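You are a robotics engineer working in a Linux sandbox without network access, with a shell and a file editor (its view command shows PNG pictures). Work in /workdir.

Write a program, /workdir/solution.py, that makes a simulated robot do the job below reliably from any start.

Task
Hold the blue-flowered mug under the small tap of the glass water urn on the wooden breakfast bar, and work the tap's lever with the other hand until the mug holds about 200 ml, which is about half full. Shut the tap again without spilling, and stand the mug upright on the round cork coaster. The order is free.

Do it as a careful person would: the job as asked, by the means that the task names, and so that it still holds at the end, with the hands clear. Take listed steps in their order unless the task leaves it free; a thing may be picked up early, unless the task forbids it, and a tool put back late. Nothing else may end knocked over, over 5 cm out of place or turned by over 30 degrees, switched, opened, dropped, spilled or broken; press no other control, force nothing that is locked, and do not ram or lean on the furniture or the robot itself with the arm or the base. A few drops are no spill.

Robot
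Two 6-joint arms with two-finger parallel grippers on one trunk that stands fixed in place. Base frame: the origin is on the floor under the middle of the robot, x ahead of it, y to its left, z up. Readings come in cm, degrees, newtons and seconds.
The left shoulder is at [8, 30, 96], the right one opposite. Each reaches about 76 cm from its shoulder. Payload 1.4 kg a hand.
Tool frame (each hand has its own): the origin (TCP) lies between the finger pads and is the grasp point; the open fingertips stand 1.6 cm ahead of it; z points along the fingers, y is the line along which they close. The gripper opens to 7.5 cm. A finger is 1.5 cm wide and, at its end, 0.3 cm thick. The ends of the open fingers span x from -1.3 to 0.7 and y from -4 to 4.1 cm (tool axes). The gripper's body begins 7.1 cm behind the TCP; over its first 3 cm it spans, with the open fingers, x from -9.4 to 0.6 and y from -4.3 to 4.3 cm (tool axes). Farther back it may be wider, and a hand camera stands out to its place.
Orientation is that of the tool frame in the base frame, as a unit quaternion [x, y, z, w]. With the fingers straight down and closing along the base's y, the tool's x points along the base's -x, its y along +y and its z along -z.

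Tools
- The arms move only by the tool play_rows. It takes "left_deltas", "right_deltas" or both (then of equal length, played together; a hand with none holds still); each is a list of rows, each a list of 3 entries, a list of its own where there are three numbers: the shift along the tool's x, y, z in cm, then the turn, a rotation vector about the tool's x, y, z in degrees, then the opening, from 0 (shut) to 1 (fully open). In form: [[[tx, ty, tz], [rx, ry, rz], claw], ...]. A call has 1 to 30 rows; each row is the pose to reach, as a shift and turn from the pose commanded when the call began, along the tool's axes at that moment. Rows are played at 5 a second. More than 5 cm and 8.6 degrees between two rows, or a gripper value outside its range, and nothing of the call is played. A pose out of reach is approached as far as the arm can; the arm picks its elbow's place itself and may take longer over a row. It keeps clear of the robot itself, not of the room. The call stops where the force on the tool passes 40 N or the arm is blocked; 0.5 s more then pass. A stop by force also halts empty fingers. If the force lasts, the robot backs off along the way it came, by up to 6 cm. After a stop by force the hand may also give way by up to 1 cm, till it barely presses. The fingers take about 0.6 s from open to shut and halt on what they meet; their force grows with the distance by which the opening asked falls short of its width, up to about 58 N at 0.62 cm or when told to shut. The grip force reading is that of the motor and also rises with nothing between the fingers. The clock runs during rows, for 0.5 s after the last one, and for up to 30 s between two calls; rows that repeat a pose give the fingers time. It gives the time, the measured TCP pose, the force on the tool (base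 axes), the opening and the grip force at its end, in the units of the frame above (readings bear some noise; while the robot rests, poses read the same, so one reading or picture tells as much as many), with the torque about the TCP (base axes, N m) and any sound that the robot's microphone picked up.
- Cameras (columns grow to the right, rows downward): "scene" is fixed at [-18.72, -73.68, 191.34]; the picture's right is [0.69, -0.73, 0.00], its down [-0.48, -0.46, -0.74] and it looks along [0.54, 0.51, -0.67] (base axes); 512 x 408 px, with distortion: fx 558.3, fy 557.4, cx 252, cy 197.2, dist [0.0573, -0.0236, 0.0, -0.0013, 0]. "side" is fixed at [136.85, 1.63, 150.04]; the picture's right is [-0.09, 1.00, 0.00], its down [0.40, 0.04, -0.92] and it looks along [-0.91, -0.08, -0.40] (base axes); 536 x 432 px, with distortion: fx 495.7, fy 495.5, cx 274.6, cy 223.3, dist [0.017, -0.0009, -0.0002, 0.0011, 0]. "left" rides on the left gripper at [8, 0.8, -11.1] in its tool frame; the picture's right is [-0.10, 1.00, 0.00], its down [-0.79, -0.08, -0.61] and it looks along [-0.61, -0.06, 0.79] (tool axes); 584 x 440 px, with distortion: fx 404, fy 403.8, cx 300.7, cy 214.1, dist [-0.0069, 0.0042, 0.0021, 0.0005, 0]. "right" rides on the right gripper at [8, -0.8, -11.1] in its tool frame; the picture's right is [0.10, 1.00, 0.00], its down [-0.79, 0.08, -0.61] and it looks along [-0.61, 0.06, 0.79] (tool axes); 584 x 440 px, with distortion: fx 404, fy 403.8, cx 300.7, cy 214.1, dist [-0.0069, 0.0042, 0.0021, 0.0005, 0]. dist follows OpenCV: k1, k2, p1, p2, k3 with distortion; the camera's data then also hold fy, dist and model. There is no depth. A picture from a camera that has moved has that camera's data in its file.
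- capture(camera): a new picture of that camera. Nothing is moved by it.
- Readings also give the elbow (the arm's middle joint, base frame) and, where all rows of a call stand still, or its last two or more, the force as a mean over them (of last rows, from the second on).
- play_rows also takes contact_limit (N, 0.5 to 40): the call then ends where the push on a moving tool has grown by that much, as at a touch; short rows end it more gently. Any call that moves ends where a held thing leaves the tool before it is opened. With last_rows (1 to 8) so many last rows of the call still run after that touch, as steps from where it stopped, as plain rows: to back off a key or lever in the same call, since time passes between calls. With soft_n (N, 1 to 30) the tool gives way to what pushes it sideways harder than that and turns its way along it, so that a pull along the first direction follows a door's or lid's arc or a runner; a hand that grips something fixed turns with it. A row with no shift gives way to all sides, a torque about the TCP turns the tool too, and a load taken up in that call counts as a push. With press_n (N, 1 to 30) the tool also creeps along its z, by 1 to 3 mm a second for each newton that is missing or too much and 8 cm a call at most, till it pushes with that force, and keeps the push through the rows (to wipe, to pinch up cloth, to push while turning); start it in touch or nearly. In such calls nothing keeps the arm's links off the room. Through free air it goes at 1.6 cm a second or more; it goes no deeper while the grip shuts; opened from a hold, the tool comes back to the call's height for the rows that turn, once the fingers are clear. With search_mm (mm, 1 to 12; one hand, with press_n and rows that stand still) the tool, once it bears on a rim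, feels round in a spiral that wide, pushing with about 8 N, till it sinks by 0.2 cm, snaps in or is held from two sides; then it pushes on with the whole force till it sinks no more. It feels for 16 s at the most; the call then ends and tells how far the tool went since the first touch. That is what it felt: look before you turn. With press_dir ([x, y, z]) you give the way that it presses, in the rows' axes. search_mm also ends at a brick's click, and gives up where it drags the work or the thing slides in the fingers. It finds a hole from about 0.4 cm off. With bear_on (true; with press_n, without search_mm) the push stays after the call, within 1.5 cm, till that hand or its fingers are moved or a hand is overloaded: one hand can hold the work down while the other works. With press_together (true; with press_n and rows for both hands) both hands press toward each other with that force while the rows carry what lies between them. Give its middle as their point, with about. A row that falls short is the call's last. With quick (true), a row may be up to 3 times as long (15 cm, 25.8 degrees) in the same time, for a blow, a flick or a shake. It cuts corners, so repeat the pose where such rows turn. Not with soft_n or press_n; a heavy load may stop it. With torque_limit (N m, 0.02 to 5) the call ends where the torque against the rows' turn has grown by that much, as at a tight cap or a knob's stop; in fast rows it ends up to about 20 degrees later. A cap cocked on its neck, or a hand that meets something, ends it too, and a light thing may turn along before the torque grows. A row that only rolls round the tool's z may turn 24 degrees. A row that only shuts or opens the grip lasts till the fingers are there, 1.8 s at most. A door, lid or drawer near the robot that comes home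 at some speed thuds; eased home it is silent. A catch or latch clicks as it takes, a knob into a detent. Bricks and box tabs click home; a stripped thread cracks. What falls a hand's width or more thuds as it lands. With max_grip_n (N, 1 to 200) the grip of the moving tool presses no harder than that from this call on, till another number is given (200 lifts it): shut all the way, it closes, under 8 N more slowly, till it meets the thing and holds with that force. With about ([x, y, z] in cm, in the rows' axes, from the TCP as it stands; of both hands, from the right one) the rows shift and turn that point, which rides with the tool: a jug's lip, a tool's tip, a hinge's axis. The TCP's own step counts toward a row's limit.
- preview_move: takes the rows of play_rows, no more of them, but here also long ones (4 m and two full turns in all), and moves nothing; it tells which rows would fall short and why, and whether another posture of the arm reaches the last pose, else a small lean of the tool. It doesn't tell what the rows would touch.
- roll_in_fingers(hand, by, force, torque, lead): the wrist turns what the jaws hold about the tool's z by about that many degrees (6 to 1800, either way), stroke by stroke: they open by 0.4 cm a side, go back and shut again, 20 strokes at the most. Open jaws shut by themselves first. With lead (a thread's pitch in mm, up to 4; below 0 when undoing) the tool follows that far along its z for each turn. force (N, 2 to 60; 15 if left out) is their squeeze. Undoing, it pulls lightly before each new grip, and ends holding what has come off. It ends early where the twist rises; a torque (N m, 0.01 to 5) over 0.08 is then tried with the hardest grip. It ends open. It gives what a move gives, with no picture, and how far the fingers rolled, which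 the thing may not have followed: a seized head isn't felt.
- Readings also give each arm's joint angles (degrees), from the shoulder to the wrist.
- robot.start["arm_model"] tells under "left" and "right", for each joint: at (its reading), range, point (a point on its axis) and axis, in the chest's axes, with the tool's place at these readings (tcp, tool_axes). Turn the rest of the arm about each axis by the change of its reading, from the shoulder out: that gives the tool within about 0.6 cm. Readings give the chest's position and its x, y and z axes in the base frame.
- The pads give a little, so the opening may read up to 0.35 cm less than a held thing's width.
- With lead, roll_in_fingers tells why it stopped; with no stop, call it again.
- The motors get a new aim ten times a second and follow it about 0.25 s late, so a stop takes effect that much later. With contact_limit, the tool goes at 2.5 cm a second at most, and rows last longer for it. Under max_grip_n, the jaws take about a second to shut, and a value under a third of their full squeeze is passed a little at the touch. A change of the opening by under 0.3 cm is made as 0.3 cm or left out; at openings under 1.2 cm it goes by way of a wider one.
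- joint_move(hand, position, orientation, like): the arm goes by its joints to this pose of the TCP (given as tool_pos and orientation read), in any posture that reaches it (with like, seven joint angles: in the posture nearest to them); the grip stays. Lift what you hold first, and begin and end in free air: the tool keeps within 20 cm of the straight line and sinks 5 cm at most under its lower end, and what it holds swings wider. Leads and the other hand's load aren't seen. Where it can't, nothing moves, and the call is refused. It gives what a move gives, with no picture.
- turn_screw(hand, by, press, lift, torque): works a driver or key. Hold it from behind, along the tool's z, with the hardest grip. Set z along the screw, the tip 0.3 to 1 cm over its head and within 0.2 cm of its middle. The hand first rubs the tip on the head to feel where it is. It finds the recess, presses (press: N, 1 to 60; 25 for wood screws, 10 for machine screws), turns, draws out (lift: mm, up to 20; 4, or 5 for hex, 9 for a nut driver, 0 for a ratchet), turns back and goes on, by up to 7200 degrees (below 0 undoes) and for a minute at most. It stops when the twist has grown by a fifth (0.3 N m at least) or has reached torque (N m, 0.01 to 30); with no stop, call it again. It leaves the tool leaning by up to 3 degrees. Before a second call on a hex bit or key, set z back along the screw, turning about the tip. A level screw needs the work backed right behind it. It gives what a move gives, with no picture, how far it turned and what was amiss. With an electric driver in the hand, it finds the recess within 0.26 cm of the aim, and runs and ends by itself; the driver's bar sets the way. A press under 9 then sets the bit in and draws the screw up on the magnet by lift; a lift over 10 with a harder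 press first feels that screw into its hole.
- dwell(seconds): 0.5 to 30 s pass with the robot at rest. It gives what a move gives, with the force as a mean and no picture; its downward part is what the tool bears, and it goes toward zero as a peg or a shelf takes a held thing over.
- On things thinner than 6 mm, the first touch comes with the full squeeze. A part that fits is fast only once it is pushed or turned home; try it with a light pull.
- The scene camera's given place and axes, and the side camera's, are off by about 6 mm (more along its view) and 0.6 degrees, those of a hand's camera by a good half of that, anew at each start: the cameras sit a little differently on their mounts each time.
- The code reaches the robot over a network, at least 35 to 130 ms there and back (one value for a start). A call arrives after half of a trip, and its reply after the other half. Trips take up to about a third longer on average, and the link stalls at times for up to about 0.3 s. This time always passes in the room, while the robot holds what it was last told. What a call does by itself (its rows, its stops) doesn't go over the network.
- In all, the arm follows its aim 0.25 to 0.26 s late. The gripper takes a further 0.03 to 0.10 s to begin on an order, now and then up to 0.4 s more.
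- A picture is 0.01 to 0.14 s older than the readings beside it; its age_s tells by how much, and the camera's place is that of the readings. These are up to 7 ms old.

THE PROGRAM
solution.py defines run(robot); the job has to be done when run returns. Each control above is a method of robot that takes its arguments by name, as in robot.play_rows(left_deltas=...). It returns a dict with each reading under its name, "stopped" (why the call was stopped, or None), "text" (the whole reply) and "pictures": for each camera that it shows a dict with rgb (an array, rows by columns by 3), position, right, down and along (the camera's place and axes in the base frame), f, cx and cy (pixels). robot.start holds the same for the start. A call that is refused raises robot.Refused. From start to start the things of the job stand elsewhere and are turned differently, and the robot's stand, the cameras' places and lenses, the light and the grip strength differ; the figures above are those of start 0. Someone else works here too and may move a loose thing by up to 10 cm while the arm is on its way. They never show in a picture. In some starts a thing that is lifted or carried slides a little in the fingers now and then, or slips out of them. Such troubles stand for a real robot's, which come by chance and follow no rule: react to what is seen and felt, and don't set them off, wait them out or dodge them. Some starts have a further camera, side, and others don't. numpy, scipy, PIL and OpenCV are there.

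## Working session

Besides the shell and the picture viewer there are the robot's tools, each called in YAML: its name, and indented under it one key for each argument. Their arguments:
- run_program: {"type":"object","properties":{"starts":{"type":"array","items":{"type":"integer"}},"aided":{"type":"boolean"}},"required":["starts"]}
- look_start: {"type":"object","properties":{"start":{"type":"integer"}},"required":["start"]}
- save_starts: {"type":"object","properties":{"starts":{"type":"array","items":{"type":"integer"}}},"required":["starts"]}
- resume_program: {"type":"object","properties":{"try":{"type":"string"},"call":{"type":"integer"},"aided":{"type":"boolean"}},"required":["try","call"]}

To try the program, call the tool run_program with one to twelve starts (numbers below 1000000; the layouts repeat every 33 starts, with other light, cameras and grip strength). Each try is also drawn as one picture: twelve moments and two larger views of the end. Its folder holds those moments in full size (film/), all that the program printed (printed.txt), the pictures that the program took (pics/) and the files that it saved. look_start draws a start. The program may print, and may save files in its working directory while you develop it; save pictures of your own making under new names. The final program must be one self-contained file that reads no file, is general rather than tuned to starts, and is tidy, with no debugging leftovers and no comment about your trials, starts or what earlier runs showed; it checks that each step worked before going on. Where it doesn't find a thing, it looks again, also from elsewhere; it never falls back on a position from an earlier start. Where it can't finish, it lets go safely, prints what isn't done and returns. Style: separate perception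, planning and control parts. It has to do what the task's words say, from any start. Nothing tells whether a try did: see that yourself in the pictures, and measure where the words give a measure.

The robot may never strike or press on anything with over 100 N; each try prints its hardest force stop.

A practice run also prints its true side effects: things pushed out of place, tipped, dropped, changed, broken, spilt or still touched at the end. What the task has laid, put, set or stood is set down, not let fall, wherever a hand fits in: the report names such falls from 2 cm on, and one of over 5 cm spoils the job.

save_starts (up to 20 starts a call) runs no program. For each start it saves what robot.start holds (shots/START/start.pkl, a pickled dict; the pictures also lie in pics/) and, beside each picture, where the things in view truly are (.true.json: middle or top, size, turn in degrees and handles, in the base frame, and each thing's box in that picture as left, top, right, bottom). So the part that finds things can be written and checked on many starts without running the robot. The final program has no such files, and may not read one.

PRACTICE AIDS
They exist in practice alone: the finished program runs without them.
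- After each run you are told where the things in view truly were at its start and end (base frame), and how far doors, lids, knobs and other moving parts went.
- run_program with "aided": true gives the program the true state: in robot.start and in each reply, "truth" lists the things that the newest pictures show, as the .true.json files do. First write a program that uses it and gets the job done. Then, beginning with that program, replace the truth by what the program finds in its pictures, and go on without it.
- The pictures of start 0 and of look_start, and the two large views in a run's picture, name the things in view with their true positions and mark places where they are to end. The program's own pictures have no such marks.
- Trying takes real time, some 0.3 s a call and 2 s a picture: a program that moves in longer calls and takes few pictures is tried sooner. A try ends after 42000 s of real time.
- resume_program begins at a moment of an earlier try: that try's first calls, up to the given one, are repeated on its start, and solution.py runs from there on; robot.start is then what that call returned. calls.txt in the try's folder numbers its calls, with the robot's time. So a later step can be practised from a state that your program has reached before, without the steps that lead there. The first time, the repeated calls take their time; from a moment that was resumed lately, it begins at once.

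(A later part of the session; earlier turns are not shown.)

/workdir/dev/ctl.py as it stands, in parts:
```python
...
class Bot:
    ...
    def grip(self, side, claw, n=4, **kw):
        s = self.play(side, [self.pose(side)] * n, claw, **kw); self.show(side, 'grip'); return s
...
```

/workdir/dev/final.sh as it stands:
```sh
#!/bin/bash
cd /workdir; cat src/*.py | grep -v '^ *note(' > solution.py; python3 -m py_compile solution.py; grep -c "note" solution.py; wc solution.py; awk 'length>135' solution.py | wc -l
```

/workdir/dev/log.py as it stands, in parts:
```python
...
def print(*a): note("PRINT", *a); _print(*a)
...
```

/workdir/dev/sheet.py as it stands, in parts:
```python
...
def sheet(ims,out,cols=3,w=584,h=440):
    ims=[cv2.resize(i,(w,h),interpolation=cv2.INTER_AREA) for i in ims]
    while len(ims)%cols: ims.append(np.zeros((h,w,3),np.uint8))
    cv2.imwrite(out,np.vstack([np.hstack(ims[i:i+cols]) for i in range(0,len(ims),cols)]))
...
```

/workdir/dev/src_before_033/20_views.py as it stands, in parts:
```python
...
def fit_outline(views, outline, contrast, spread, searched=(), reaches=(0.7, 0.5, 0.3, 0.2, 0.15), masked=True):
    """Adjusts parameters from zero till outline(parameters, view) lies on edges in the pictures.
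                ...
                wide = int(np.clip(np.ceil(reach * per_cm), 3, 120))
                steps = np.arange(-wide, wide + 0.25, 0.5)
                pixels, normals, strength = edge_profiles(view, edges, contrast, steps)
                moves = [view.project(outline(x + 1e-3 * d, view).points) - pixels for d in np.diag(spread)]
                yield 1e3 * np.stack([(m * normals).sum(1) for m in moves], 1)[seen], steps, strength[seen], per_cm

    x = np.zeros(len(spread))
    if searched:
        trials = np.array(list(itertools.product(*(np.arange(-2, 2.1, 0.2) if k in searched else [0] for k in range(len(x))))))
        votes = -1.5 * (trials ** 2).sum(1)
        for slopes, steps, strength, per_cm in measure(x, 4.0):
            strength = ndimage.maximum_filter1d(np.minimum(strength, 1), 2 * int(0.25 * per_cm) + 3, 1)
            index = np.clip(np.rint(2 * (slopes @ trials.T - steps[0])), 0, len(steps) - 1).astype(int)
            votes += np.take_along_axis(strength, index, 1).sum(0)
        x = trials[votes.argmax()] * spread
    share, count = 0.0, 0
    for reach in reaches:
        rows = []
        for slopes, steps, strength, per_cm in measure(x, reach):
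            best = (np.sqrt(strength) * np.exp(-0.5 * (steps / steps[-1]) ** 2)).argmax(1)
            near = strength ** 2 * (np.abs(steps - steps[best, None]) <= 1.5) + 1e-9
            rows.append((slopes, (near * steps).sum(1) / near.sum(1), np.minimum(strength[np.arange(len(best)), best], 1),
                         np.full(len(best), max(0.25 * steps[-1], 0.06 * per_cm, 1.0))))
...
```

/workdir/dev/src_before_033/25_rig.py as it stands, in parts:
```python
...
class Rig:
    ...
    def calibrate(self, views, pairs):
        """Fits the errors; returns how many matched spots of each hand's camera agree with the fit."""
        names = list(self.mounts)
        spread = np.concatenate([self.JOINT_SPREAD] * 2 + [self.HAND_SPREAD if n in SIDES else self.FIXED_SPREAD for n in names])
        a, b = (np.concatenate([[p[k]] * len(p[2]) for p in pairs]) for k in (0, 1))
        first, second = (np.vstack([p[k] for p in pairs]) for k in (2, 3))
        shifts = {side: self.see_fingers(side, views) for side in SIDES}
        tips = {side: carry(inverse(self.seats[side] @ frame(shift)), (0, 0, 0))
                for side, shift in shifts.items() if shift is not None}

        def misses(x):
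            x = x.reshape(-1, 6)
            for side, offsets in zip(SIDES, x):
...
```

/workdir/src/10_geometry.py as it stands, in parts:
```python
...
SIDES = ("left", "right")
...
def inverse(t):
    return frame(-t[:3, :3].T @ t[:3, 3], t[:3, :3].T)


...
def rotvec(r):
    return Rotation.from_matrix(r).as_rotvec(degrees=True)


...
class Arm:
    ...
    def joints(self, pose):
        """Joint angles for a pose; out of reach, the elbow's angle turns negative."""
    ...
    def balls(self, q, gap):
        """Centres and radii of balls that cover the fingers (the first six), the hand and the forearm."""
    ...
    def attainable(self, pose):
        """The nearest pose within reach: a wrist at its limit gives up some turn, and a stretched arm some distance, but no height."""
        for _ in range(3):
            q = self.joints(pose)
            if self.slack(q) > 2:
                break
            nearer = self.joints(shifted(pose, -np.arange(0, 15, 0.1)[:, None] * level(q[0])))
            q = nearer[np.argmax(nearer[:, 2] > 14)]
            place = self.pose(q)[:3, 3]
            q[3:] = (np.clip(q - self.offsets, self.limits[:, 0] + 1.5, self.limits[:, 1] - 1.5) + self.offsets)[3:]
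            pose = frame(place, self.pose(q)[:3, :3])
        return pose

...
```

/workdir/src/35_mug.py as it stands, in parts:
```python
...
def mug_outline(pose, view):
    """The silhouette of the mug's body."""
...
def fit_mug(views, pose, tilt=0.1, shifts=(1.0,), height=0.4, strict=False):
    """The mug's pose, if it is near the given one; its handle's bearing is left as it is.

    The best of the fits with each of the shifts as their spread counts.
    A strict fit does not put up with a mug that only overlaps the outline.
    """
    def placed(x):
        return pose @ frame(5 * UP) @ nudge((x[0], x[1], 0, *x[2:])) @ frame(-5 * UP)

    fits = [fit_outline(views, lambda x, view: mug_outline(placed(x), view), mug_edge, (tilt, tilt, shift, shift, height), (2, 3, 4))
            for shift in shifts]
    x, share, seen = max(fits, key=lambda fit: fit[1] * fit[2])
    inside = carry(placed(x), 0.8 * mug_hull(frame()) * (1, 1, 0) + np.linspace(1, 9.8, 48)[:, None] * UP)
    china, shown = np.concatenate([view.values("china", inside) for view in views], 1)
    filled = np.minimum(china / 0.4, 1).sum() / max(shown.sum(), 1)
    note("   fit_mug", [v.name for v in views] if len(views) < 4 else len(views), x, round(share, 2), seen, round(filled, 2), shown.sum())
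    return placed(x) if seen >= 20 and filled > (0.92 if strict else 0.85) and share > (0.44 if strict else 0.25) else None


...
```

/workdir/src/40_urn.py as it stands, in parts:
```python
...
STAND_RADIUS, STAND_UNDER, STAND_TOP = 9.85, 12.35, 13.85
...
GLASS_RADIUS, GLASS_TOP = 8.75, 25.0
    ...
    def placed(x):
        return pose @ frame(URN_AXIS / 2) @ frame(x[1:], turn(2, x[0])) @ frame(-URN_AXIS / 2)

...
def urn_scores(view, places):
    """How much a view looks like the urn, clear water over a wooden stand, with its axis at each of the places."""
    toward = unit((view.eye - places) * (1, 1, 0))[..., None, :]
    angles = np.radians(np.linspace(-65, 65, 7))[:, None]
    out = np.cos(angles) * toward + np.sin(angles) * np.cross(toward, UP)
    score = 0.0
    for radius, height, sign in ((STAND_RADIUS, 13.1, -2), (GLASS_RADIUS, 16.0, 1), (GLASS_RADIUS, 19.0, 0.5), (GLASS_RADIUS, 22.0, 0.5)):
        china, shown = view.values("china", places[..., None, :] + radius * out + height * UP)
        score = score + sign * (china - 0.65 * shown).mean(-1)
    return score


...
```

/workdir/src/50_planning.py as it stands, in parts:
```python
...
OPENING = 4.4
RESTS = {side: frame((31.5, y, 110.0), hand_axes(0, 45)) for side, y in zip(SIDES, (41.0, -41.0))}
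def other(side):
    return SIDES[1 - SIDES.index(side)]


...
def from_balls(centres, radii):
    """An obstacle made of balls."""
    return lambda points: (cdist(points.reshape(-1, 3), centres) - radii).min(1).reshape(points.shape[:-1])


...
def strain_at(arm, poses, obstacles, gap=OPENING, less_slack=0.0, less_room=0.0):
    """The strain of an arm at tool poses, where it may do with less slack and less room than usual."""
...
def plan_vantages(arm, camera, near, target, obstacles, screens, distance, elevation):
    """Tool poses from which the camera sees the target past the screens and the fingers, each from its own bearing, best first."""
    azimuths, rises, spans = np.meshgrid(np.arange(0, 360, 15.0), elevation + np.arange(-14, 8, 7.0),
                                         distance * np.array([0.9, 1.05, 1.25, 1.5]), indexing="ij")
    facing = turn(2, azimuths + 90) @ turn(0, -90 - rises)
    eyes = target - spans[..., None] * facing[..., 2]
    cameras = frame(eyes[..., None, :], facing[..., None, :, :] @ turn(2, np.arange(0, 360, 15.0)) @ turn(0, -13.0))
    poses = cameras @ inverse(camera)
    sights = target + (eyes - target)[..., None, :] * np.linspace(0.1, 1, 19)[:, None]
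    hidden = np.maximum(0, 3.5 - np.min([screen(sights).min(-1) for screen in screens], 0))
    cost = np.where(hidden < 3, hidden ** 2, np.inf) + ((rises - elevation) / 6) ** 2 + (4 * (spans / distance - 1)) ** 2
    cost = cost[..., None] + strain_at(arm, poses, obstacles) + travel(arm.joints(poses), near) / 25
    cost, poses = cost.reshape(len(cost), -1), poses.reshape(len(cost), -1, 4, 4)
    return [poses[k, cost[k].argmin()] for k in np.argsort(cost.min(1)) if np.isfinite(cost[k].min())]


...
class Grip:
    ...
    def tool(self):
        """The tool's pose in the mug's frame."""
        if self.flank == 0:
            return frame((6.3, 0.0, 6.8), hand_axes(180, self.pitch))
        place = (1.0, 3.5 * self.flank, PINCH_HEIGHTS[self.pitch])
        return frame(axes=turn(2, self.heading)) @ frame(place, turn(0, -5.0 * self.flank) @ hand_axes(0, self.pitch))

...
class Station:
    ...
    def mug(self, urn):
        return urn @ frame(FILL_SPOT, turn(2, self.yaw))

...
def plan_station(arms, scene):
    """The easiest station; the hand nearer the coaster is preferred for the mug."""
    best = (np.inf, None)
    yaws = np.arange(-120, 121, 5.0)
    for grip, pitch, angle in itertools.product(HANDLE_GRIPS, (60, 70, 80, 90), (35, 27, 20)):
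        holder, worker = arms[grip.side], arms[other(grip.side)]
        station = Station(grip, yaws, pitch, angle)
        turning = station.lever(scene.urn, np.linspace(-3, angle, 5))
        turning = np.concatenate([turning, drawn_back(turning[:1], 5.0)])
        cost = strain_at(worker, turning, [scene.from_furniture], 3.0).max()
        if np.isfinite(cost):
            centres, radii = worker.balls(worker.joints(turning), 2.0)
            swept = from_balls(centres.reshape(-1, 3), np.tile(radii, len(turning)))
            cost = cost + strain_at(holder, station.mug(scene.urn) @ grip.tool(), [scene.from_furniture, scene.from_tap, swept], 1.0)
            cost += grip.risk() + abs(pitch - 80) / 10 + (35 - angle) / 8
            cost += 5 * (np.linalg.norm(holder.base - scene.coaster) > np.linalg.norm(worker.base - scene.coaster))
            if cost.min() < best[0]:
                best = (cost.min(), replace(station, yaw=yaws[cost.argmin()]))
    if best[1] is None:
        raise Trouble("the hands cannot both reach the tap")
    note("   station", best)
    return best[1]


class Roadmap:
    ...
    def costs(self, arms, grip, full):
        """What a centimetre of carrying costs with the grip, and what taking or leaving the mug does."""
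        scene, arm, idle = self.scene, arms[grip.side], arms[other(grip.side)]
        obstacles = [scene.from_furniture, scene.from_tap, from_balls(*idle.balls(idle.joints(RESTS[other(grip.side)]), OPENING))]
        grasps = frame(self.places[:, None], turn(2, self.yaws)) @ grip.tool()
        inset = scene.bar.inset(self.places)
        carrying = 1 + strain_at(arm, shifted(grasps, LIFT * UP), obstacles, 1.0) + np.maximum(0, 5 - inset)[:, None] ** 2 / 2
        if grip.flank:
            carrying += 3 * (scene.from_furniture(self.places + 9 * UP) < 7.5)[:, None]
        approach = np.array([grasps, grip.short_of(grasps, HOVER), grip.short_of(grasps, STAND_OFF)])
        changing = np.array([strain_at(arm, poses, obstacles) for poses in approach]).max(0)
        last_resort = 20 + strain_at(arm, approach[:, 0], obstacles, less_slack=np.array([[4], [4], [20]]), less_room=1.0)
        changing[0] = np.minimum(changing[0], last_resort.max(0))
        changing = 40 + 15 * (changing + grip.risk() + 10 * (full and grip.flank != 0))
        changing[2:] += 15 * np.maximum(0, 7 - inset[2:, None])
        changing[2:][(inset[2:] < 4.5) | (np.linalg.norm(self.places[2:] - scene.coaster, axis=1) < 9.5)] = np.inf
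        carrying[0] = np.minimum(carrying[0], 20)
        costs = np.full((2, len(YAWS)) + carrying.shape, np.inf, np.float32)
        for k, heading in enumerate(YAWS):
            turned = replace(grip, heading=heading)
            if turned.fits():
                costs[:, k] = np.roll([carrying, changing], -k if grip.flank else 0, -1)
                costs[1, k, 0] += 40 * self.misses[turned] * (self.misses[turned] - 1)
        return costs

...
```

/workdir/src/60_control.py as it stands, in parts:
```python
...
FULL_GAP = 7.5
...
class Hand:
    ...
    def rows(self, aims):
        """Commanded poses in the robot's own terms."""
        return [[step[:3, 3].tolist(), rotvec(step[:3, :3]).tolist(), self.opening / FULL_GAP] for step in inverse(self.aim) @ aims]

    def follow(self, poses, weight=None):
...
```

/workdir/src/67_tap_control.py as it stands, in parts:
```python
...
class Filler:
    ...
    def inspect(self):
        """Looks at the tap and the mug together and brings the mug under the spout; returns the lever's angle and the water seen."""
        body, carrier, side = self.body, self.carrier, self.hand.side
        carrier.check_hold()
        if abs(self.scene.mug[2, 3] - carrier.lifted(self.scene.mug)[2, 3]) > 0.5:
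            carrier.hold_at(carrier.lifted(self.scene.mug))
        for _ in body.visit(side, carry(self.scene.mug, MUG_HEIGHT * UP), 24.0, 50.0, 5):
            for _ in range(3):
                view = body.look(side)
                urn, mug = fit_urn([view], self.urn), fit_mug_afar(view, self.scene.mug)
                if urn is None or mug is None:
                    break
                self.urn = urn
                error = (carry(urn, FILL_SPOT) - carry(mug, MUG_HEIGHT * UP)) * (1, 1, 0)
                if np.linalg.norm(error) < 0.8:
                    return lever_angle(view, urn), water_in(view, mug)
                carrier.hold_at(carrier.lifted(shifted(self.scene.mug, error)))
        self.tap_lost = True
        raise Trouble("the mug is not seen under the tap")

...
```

```bash
cd /workdir && cp solution.py dev/solution_before_tidy.py && python3 - <<'EOF'
import re
def sub(path, old, new):
    s = open(path).read()
    assert s.count(old) == 1, (path, old, s.count(old))
    open(path, "w").write(s.replace(old, new))

sub("src/10_geometry.py", '"""The nearest pose within reach: a wrist at its limit gives up some turn, and a stretched arm some distance, but no height."""',
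    '"""The nearest pose within reach, at the same height: the wrist gives up some turn, a stretched arm some distance."""')
sub("src/20_views.py", "        trials = np.array(list(itertools.product(*(np.arange(-2, 2.1, 0.2) if k in searched else [0] for k in range(len(x))))))\n        votes = -1.5 * (trials ** 2).sum(1)",
    "        guesses = np.array(list(itertools.product(*(np.arange(-2, 2.1, 0.2) if k in searched else [0] for k in range(len(x))))))\n        votes = -1.5 * (guesses ** 2).sum(1)")
sub("src/20_views.py", "slopes @ trials.T", "slopes @ guesses.T")
sub("src/20_views.py", "x = trials[votes", "x = guesses[votes")
sub("src/25_rig.py", "        spread = np.concatenate([self.JOINT_SPREAD] * 2 + [self.HAND_SPREAD if n in SIDES else self.FIXED_SPREAD for n in names])",
    "        spread = np.concatenate([self.JOINT_SPREAD] * 2\n                                + [self.HAND_SPREAD if n in SIDES else self.FIXED_SPREAD for n in names])")
sub("src/35_mug.py", "    fits = [fit_outline(views, lambda x, view: mug_outline(placed(x), view), mug_edge, (tilt, tilt, shift, shift, height), (2, 3, 4))\n            for shift in shifts]",
    "    fits = [fit_outline(views, lambda x, view: mug_outline(placed(x), view), mug_edge,\n                        (tilt, tilt, shift, shift, height), (2, 3, 4)) for shift in shifts]")
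sub("src/40_urn.py", "    for radius, height, sign in ((STAND_RADIUS, 13.1, -2), (GLASS_RADIUS, 16.0, 1), (GLASS_RADIUS, 19.0, 0.5), (GLASS_RADIUS, 22.0, 0.5)):",
    "    for radius, height, sign in ((STAND_RADIUS, 13.1, -2), (GLASS_RADIUS, 16.0, 1), (GLASS_RADIUS, 19.0, 0.5),\n                                 (GLASS_RADIUS, 22.0, 0.5)):")
sub("src/50_planning.py", '"""Tool poses from which the camera sees the target past the screens and the fingers, each from its own bearing, best first."""',
    '"""Tool poses from which the camera sees the target past the screens and the fingers, one a bearing, best first."""')
sub("src/50_planning.py", "            cost = cost + strain_at(holder, station.mug(scene.urn) @ grip.tool(), [scene.from_furniture, scene.from_tap, swept], 1.0)",
    "            cost = cost + strain_at(holder, station.mug(scene.urn) @ grip.tool(),\n                                    [scene.from_furniture, scene.from_tap, swept], 1.0)")
sub("src/50_planning.py", "        obstacles = [scene.from_furniture, scene.from_tap, from_balls(*idle.balls(idle.joints(RESTS[other(grip.side)]), OPENING))]",
    "        obstacles = [scene.from_furniture, scene.from_tap,\n                     from_balls(*idle.balls(idle.joints(RESTS[other(grip.side)]), OPENING))]")
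sub("src/60_control.py", "        return [[step[:3, 3].tolist(), rotvec(step[:3, :3]).tolist(), self.opening / FULL_GAP] for step in inverse(self.aim) @ aims]",
    "        return [[step[:3, 3].tolist(), rotvec(step[:3, :3]).tolist(), self.opening / FULL_GAP]\n                for step in inverse(self.aim) @ aims]")
sub("src/67_tap_control.py", '"""Looks at the tap and the mug together and brings the mug under the spout; returns the lever\'s angle and the water seen."""',
    '"""Looks at tap and mug together and brings the mug under the spout; returns the lever\'s angle and the water seen."""')
EOF
bash dev/final.sh
python3 - <<'EOF'
import ast
def norm(p):
    t = ast.parse(open(p).read().replace("trials","guesses"))
    for n in ast.walk(t):
        if isinstance(n,(ast.FunctionDef,ast.ClassDef,ast.Module)) and n.body and isinstance(n.body[0],ast.Expr) and isinstance(getattr(n.body[0],'value',None),ast.Constant):
            n.body[0].value.value=""
    return ast.dump(t)
print("same code:", norm("/workdir/solution.py")==norm("/workdir/dev/solution_before_tidy.py"))
EOF
awk 'length > 128 {print FNR": "length}' solution.py; python3 -m pyflakes solution.py 2>/dev/null; md5sum solution.py
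```

```text
0
 1820 10625 87643 solution.py
0
same code: True
17055c97c53806674c7d03a0d2f33398  solution.py
```

run_program:
  starts: [330,334,338,342,346,350,354,358,361,365,369,373]
  aided: false

```text
start 330: the program ran to its end; ended at 1151 s after 536 calls; force stops 0; side effects: mug tipped; spilled 203 ml or g; something was spilt; picture: runs/037_start330/film.png
truly, at the start (base frame, cm): floral mug middle [62.4, -31.7, 100.0], turned 22.0 degrees; cork coaster middle [69.8, 10.4, 95.3], turned -142.0 degrees; water filter urn tap middle [57.9, -13.4, 113.1], turned to 0.0 degrees (shut 0.0, open 80.0)
truly, at the end (base frame, cm): floral mug middle [56.8, -1.2, 97.9], turned -158.0 degrees; cork coaster middle [69.8, 10.4, 95.3], turned -142.0 degrees; water filter urn tap middle [57.9, -13.3, 113.1], turned to 0.0 degrees (shut 0.0, open 80.0)
truly, parts that move: water filter urn tap turns from 0 (shut) to 80 (open) degrees: 0 at the start, 0 to 35.4 on the way, 0 at the end
Could not fill the mug this time, as the mug is not where it was.
Could not stand it on the coaster this time, as the mug has slipped.
Could not stand it on the coaster this time, as a thing is not to be seen on the bar.
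Could not stand it on the coaster this time, as the mug is not where it was.
Could not stand it on the coaster this time, as a thing is not to be seen on the bar.
Could not stand it on the coaster this time, as a thing is not to be seen on the bar.
Could not stand it on the coaster this time, as the mug is not where it was.
Could not stand it on the coaster this time, as the mug is not where it was.
Could not stand it on the coaster this time, as a thing is not to be seen on the bar.
Could not stand it on the coaster this time, as a thing is not to be seen on the bar.
Could not stand it on the coaster this time, as a thing is not to be seen on the bar.
Could not stand it on the coaster this time, as a thing is not to be seen on the bar.
Could not stand it on the coaster this time, as a thing is not to be seen on the bar.
Could not stand it on the coaster this time, as a thing is not to be seen on the bar.
Could not stand it on the coaster this time, as a thing is not to be seen on the bar.
Could not stand it on the coaster this time, as a thing is not to be seen on the bar.
Not done: stand it on the coaster.

start 334: the program ran to its end; ended at 248 s after 139 calls; force stops 0; side effects: none; picture: runs/037_start334/film.png
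truly, at the start (base frame, cm): floral mug middle [61.1, -15.7, 100.0], turned -141.0 degrees; cork coaster middle [48.9, 24.3, 95.3], turned 95.0 degrees; water filter urn tap middle [57.9, 11.8, 113.1], turned to 0.0 degrees (shut 0.0, open 80.0)
truly, at the end (base frame, cm): floral mug middle [47.4, 25.6, 100.7], turned 133.0 degrees; cork coaster middle [48.9, 24.3, 95.3], turned 95.0 degrees; water filter urn tap middle [57.9, 12.5, 113.1], turned to -0.0 degrees (shut 0.0, open 80.0)
truly, parts that move: water filter urn tap turns from 0 (shut) to 80 (open) degrees: 0 at the start, 0 to 35.2 on the way, -0 at the end
Could not stand it on the coaster this time, as the mug has slipped.
The mug stands on the coaster with about 212 ml of water.

start 338: the program ran to its end; ended at 340 s after 209 calls; force stops 0; side effects: none; picture: runs/037_start338/film.png
truly, at the start (base frame, cm): floral mug middle [56.7, -32.7, 100.0], turned -33.0 degrees; cork coaster middle [75.3, 12.9, 95.3], turned -63.0 degrees; water filter urn tap middle [60.4, -7.4, 113.1], turned to 0.0 degrees (shut 0.0, open 80.0)
truly, at the end (base frame, cm): floral mug middle [73.1, 13.0, 100.7], turned 162.0 degrees; cork coaster middle [75.3, 12.9, 95.3], turned -63.0 degrees
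truly, parts that move: water filter urn tap turns from 0 (shut) to 80 (open) degrees: 0 at the start, 0 to 27.2 on the way, -0 at the end
Could not fill the mug this time, as the mug has slipped.
Could not stand it on the coaster this time, as a move ended early (stopped in row 7 (left hand): the arm was blocked; the commanded pose is now the measured one).
The mug stands on the coaster with about 203 ml of water.

start 342: the program ran to its end; ended at 287 s after 169 calls; force stops 0; side effects: none; picture: runs/037_start342/film.png
truly, at the start (base frame, cm): floral mug middle [66.3, -41.5, 100.0], turned -30.0 degrees; cork coaster middle [63.7, -1.5, 95.3], turned -82.0 degrees; water filter urn tap middle [54.6, -19.0, 113.1], turned to 0.0 degrees (shut 0.0, open 80.0); water filter urn middle [66.2, -19.0, 107.5], turned -90.0 degrees
truly, at the end (base frame, cm): floral mug middle [61.9, -0.3, 100.7], turned 119.0 degrees; cork coaster middle [63.7, -1.5, 95.3], turned -82.0 degrees; water filter urn tap middle [54.6, -18.7, 113.1], turned to -0.0 degrees (shut 0.0, open 80.0); water filter urn middle [66.2, -18.9, 107.5], turned -91.0 degrees
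truly, parts that move: water filter urn tap turns from 0 (shut) to 80 (open) degrees: 0 at the start, 0 to 34.5 on the way, -0 at the end
Could not fill the mug this time, as the mug is not where it was.
The mug stands on the coaster with about 203 ml of water.

start 346: the program ran to its end; ended at 339 s after 205 calls; force stops 0; side effects: none; picture: runs/037_start346/film.png
truly, at the start (base frame, cm): floral mug middle [51.9, -15.2, 100.0], turned -4.0 degrees; cork coaster middle [54.0, 19.7, 95.3], turned 61.0 degrees; water filter urn tap middle [48.1, 1.0, 113.1], turned to 0.0 degrees (shut 0.0, open 80.0)
truly, at the end (base frame, cm): floral mug middle [53.3, 21.3, 100.7], turned 118.0 degrees; cork coaster middle [54.0, 19.9, 95.3], turned 62.0 degrees; water filter urn tap middle [48.1, 1.3, 113.1], turned to -0.0 degrees (shut 0.0, open 80.0)
truly, parts that move: water filter urn tap turns from 0 (shut) to 80 (open) degrees: 0 at the start, 0 to 34.6 on the way, -0 at the end
Could not fill the mug this time, as the mug is not where it was.
Could not fill the mug this time, as the mug has slipped.
Could not stand it on the coaster this time, as the mug has slipped.
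The mug stands on the coaster with about 199 ml of water.

start 350: the program ran to its end; ended at 259 s after 155 calls; force stops 0; side effects: none; picture: runs/037_start350/film.png
truly, at the start (base frame, cm): floral mug middle [59.0, -23.0, 100.0], turned -149.0 degrees; cork coaster middle [52.6, 14.6, 95.3], turned -23.0 degrees; water filter urn tap middle [51.7, -4.0, 113.1], turned to 0.0 degrees (shut 0.0, open 80.0)
truly, at the end (base frame, cm): floral mug middle [51.5, 16.2, 100.7], turned 109.0 degrees; cork coaster middle [52.6, 14.6, 95.3], turned -23.0 degrees; water filter urn tap middle [51.7, -3.7, 113.1], turned to -0.0 degrees (shut 0.0, open 80.0)
truly, parts that move: water filter urn tap turns from 0 (shut) to 80 (open) degrees: 0 at the start, 0 to 34.3 on the way, -0 at the end
Could not fill the mug this time, as the mug has slipped.
The mug stands on the coaster with about 203 ml of water.

start 354: the program ran to its end; ended at 238 s after 137 calls; force stops 0; side effects: none; picture: runs/037_start354/film.png
truly, at the start (base frame, cm): floral mug middle [62.0, -21.4, 100.0], turned 166.0 degrees; cork coaster middle [71.8, 22.4, 95.3], turned -94.0 degrees; water filter urn tap middle [60.9, 1.0, 113.1], turned to 0.0 degrees (shut 0.0, open 80.0)
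truly, at the end (base frame, cm): floral mug middle [69.5, 23.2, 100.7], turned 139.0 degrees; cork coaster middle [71.8, 22.4, 95.3], turned -94.0 degrees
truly, parts that move: water filter urn tap turns from 0 (shut) to 80 (open) degrees: 0 at the start, 0 to 34.3 on the way, -0 at the end
The mug stands on the coaster with about 203 ml of water.

start 358: the program ran to its end; ended at 424 s after 261 calls; force stops 0; side effects: none; picture: runs/037_start358/film.png
truly, at the start (base frame, cm): floral mug middle [63.4, -20.2, 100.0], turned 174.0 degrees; cork coaster middle [57.4, 17.0, 95.3], turned 79.0 degrees; water filter urn tap middle [51.6, -4.0, 113.1], turned to 0.0 degrees (shut 0.0, open 80.0)
truly, at the end (base frame, cm): floral mug middle [55.4, 18.1, 100.7], turned 122.0 degrees; cork coaster middle [57.4, 17.1, 95.3], turned 79.0 degrees; water filter urn tap middle [51.6, -3.9, 113.1], turned to -0.0 degrees (shut 0.0, open 80.0)
truly, parts that move: water filter urn tap turns from 0 (shut) to 80 (open) degrees: 0 at the start, 0 to 34.4 on the way, -0 at the end
Could not fill the mug this time, as the mug has slipped.
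Could not fill the mug this time, as the mug is not where it was.
Could not fill the mug this time, as the mug has slipped.
Could not fill the mug this time, as the mug has slipped.
The mug stands on the coaster with about 201 ml of water.

start 361: the program ran to its end; ended at 254 s after 163 calls; force stops 0; side effects: none; picture: runs/037_start361/film.png
truly, at the start (base frame, cm): floral mug middle [69.2, -32.3, 100.0], turned -78.0 degrees; cork coaster middle [49.2, 12.8, 95.3], turned -157.0 degrees; water filter urn tap middle [57.9, -1.6, 113.1], turned to 0.0 degrees (shut 0.0, open 80.0)
truly, at the end (base frame, cm): floral mug middle [47.7, 14.3, 100.7], turned 116.0 degrees; cork coaster middle [49.2, 12.8, 95.3], turned -157.0 degrees
truly, parts that move: water filter urn tap turns from 0 (shut) to 80 (open) degrees: 0 at the start, 0 to 35.7 on the way, -0 at the end
The mug stands on the coaster with about 199 ml of water.

start 365: the program ran to its end; ended at 381 s after 224 calls; force stops 0; side effects: none; picture: runs/037_start365/film.png
truly, at the start (base frame, cm): floral mug middle [59.1, -29.1, 100.0], turned 133.0 degrees; cork coaster middle [60.2, 8.3, 95.3], turned -79.0 degrees; water filter urn tap middle [53.8, -9.0, 113.1], turned to 0.0 degrees (shut 0.0, open 80.0)
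truly, at the end (base frame, cm): floral mug middle [58.6, 9.9, 100.7], turned 115.0 degrees; cork coaster middle [60.2, 8.3, 95.3], turned -79.0 degrees; water filter urn tap middle [53.8, -8.6, 113.1], turned to -0.0 degrees (shut 0.0, open 80.0)
truly, parts that move: water filter urn tap turns from 0 (shut) to 80 (open) degrees: 0 at the start, 0 to 34.6 on the way, -0 at the end
Could not fill the mug this time, as the mug is not where it was.
Could not fill the mug this time, as the mug has slipped.
Could not stand it on the coaster this time, as the mug has slipped.
Could not stand it on the coaster this time, as the mug has slipped.
The mug stands on the coaster with about 205 ml of water.

start 369: the program ran to its end; ended at 227 s after 134 calls; force stops 0; side effects: none; picture: runs/037_start369/film.png
truly, at the start (base frame, cm): floral mug middle [64.7, -26.9, 100.0], turned -167.0 degrees; cork coaster middle [74.9, 15.4, 95.3], turned 105.0 degrees
truly, at the end (base frame, cm): floral mug middle [72.8, 15.8, 100.7], turned 146.0 degrees; cork coaster middle [74.9, 15.4, 95.3], turned 105.0 degrees; water filter urn tap middle [62.9, -9.8, 113.1], turned to -0.0 degrees (shut 0.0, open 80.0)
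truly, parts that move: water filter urn tap turns from 0 (shut) to 80 (open) degrees: 0 at the start, 0 to 35.1 on the way, -0 at the end
The mug stands on the coaster with about 199 ml of water.

start 373: the program ran to its end; ended at 486 s after 304 calls; force stops 0; side effects: none; picture: runs/037_start373/film.png
truly, at the start (base frame, cm): floral mug middle [71.0, -1.3, 100.0], turned 22.0 degrees; cork coaster middle [68.5, 35.4, 95.3], turned -55.0 degrees; water filter urn tap middle [57.9, 16.5, 113.1], turned to 0.0 degrees (shut 0.0, open 80.0)
truly, at the end (base frame, cm): floral mug middle [65.3, 34.7, 100.7], turned -173.0 degrees; cork coaster middle [68.5, 35.4, 95.3], turned -55.0 degrees; water filter urn tap middle [57.9, 16.5, 113.1], turned to -0.0 degrees (shut 0.0, open 80.0)
truly, parts that move: water filter urn tap turns from 0 (shut) to 80 (open) degrees: 0 at the start, 0 to 20.3 on the way, -0 at the end
Could not fill the mug this time, as the mug has slipped.
Could not fill the mug this time, as the mug has slipped.
Could not fill the mug this time, as the mug has slipped.
Could not stand it on the coaster this time, as the mug has slipped.
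The mug stands on the coaster with about 197 ml of water.
```

View /workdir/runs/037_start330/film.png

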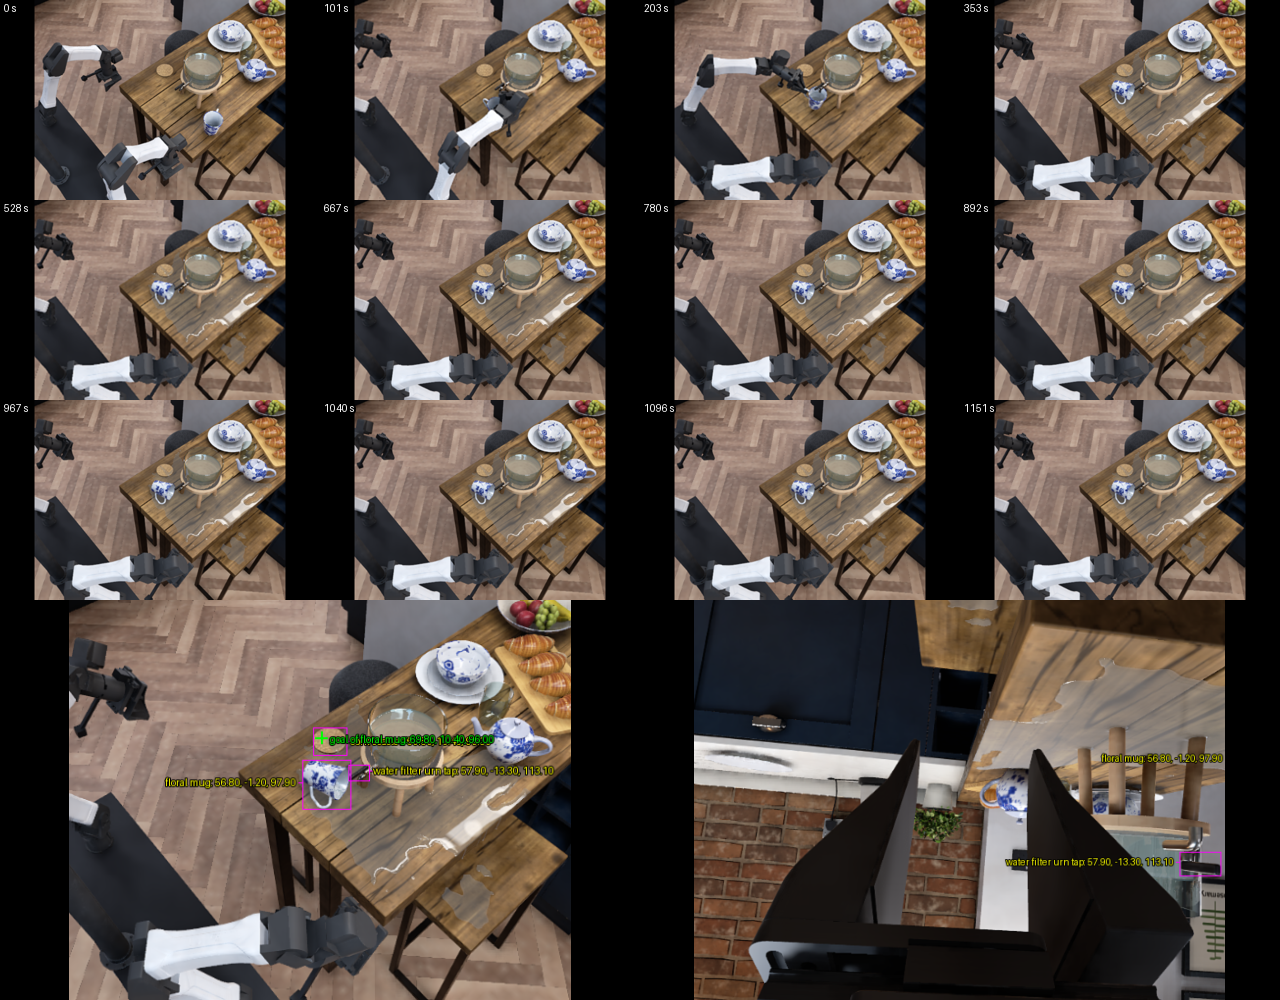

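```bash
cd /workdir && md5sum solution.py && ls runs/037_start330 runs/037_start330/film && sed -n 90,175p runs/037_start330/calls.txt | cut -c1-220
```

```text
17055c97c53806674c7d03a0d2f33398  solution.py
runs/037_start330:
calls.txt
film
film.png
pics
printed.txt
solution.py

runs/037_start330/film:
00_0s.png
01_101s.png
02_203s.png
03_353s.png
04_528s.png
05_667s.png
06_780s.png
07_892s.png
08_967s.png
09_1040s.png
10_1096s.png
11_1151s.png
90 139.7 s play_rows
91 141.4 s play_rows
92 142.6 s play_rows
93 142.6 s capture
94 144.6 s play_rows
95 149.2 s play_rows
96 152.5 s play_rows
97 154.5 s play_rows
98 155.6 s play_rows
99 157.3 s play_rows
100 157.4 s capture
101 162.9 s play_rows
102 162.9 s capture
103 168.5 s play_rows
104 168.6 s capture
105 169.6 s play_rows
106 171.3 s play_rows
107 172.3 s play_rows
108 173.4 s play_rows
109 173.4 s capture
110 175.4 s play_rows
111 180.0 s play_rows
112 183.6 s play_rows
113 185.5 s play_rows
114 186.7 s play_rows
115 188.2 s play_rows
116 188.2 s capture
117 189.6 s play_rows
118 190.6 s play_rows
119 196.0 s play_rows
120 196.1 s capture
121 197.4 s play_rows
122 198.3 s play_rows
123 198.4 s capture
124 203.3 s play_rows
125 206.5 s play_rows
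126 206.5 s capture
127 209.1 s play_rows
128 209.1 s capture
129 211.9 s play_rows
130 212.0 s capture
131 214.4 s play_rows
132 216.1 s play_rows
133 217.3 s play_rows
134 220.0 s play_rows
135 223.9 s play_rows
136 228.2 s play_rows
137 228.2 s capture
138 232.5 s play_rows
139 236.7 s play_rows
140 236.8 s capture
141 241.0 s play_rows
142 241.1 s capture
143 241.2 s capture
144 245.8 s play_rows
145 245.8 s capture
146 250.3 s play_rows
147 254.2 s play_rows
148 254.2 s capture
149 258.1 s play_rows
150 258.1 s capture
151 258.2 s capture
152 262.3 s play_rows
153 262.3 s capture
154 266.2 s play_rows
155 270.3 s play_rows
156 270.3 s capture
157 274.4 s play_rows
158 274.4 s capture
159 274.5 s capture
160 279.3 s play_rows
161 279.3 s capture
162 283.8 s play_rows
163 288.0 s play_rows
164 288.1 s capture
165 292.4 s play_rows
166 292.4 s capture
167 292.5 s capture
168 297.0 s play_rows
169 297.1 s capture
170 301.3 s play_rows
171 305.6 s play_rows
172 305.7 s capture
173 310.0 s play_rows
174 310.0 s capture
175 310.1 s capture
```

```bash
cd /workdir && ls runs/037_start330/pics | grep png | sed -n 25,60p; cat dev/sheet.py; cat runs/037_start330/pics/$(ls runs/037_start330/pics | grep json | sed -n 40p)
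```

```text
046_side.png
048_right.png
049_scene.png
050_side.png
052_right.png
056_right.png
059_right.png
062_right.png
064_right.png
067_right.png
075_right.png
076_scene.png
077_side.png
081_left.png
082_scene.png
083_side.png
085_left.png
092_left.png
094_left.png
096_left.png
099_left.png
101_right.png
103_right.png
106_right.png
110_left.png
119_left.png
121_right.png
124_right.png
129_left.png
137_left.png
142_right.png
145_right.png
149_left.png
151_left.png
153_left.png
162_left.png
import sys,pickle,cv2,numpy as np,glob
def load(run):
    return pickle.load(open(glob.glob(f'/workdir/runs/{run}*/log.pkl')[0],'rb'))
def sheet(ims,out,cols=3,w=584,h=440):
    ims=[cv2.resize(i,(w,h),interpolation=cv2.INTER_AREA) for i in ims]
    while len(ims)%cols: ims.append(np.zeros((h,w,3),np.uint8))
    cv2.imwrite(out,np.vstack([np.hstack(ims[i:i+cols]) for i in range(0,len(ims),cols)]))
if __name__=='__main__':
    L=load(sys.argv[1]); want=[int(a) for a in sys.argv[2:]]; ims=[]
    for i,(tag,s) in enumerate(L):
        if tag.startswith('cap') and (not want or i in want):
            for c,p in s['pictures'].items():
                im=p['rgb'][:,:,::-1].copy(); cv2.putText(im,f'{i} {c} {tag[4:]}',(5,20),0,.6,(0,255,255),2); ims.append(im)
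    sheet(ims,'/workdir/dev/c.png',cols=3 if len(ims)>4 else 2)
{"position": [-3.6, -67.1, 146.6], "right": [0.6968, -0.7172, 0.0], "down": [-0.3092, -0.3004, -0.9023], "along": [0.6471, 0.6288, -0.4311], "f": 394.4, "cx": 274.6, "cy": 223.3, "fy": 394.2, "dist": [0.017, -0.0009, -0.0002, 0.0011, 0], "model": "radial", "age_s": 0.075}
```

```bash
cd /workdir && ls runs/037_start330/pics | grep png | sed -n 60,85p | tr '\n' ' '; python3 - <<'EOF'
import sys,glob,cv2
sys.path.insert(0,'dev')
from sheet import sheet
d='runs/037_start330/pics/'
names=['137_left','149_left','151_left','153_left','162_left']
allp=sorted(glob.glob(d+'*.png'))
i=allp.index(d+'137_left.png')
ims=[]
for p in allp[i:i+12]:
    im=cv2.imread(p); cv2.putText(im,p.split('/')[-1],(5,20),0,.7,(0,255,255),2); ims.append(im)
sheet(ims,'dev/c.png',cols=4,w=440,h=330)
EOF
grep -c . runs/037_start330/calls.txt; awk '{print}' runs/037_start330/calls.txt | sed -n 1,90p | tr '\n' ';'
```

```text
162_left.png 165_right.png 168_scene.png 169_side.png 171_left.png 175_right.png 177_scene.png 178_side.png 180_left.png 183_right.png 186_scene.png 187_side.png 189_left.png 192_right.png 195_scene.png 196_side.png 198_left.png 201_right.png 204_scene.png 205_side.png 207_left.png 210_right.png 213_scene.png 214_side.png 216_right.png 219_left.png 536
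1 4.1 s play_rows;2 6.7 s play_rows;3 6.7 s capture;4 6.8 s capture;5 9.0 s play_rows;6 9.0 s capture;7 9.1 s capture;8 11.1 s play_rows;9 11.1 s capture;10 11.2 s capture;11 14.2 s play_rows;12 14.2 s capture;13 14.3 s capture;14 16.3 s play_rows;15 16.3 s capture;16 16.4 s capture;17 20.6 s play_rows;18 20.6 s capture;19 20.7 s capture;20 26.7 s play_rows;21 26.8 s capture;22 26.8 s capture;23 26.9 s capture;24 27.0 s capture;25 39.9 s play_rows;26 44.2 s play_rows;27 47.4 s play_rows;28 47.5 s capture;29 50.8 s play_rows;30 57.2 s play_rows;31 57.3 s capture;32 63.7 s play_rows;33 67.4 s play_rows;34 67.4 s capture;35 71.1 s play_rows;36 71.2 s capture;37 71.3 s capture;38 75.4 s play_rows;39 75.5 s capture;40 75.5 s capture;41 75.6 s capture;42 77.5 s play_rows;43 77.5 s capture;44 79.9 s play_rows;45 81.2 s play_rows;46 81.3 s capture;47 83.3 s play_rows;48 84.2 s play_rows;49 84.3 s capture;50 88.0 s play_rows;51 88.1 s capture;52 91.5 s play_rows;53 91.5 s capture;54 94.9 s play_rows;55 95.0 s capture;56 95.9 s play_rows;57 96.9 s play_rows;58 98.8 s play_rows;59 100.6 s play_rows;60 101.7 s play_rows;61 104.9 s play_rows;62 104.9 s capture;63 105.0 s capture;64 105.1 s capture;65 108.6 s play_rows;66 113.2 s play_rows;67 113.3 s capture;68 113.4 s capture;69 113.4 s capture;70 115.2 s play_rows;71 115.3 s capture;72 117.1 s play_rows;73 118.0 s play_rows;74 119.0 s play_rows;75 119.9 s play_rows;76 121.1 s play_rows;77 121.1 s capture;78 123.1 s play_rows;79 123.2 s capture;80 125.7 s play_rows;81 125.8 s capture;82 126.8 s play_rows;83 126.8 s capture;84 131.1 s play_rows;85 131.1 s capture;86 132.4 s play_rows;87 132.4 s capture;88 138.4 s play_rows;89 138.5 s capture;90 139.7 s play_rows;
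```

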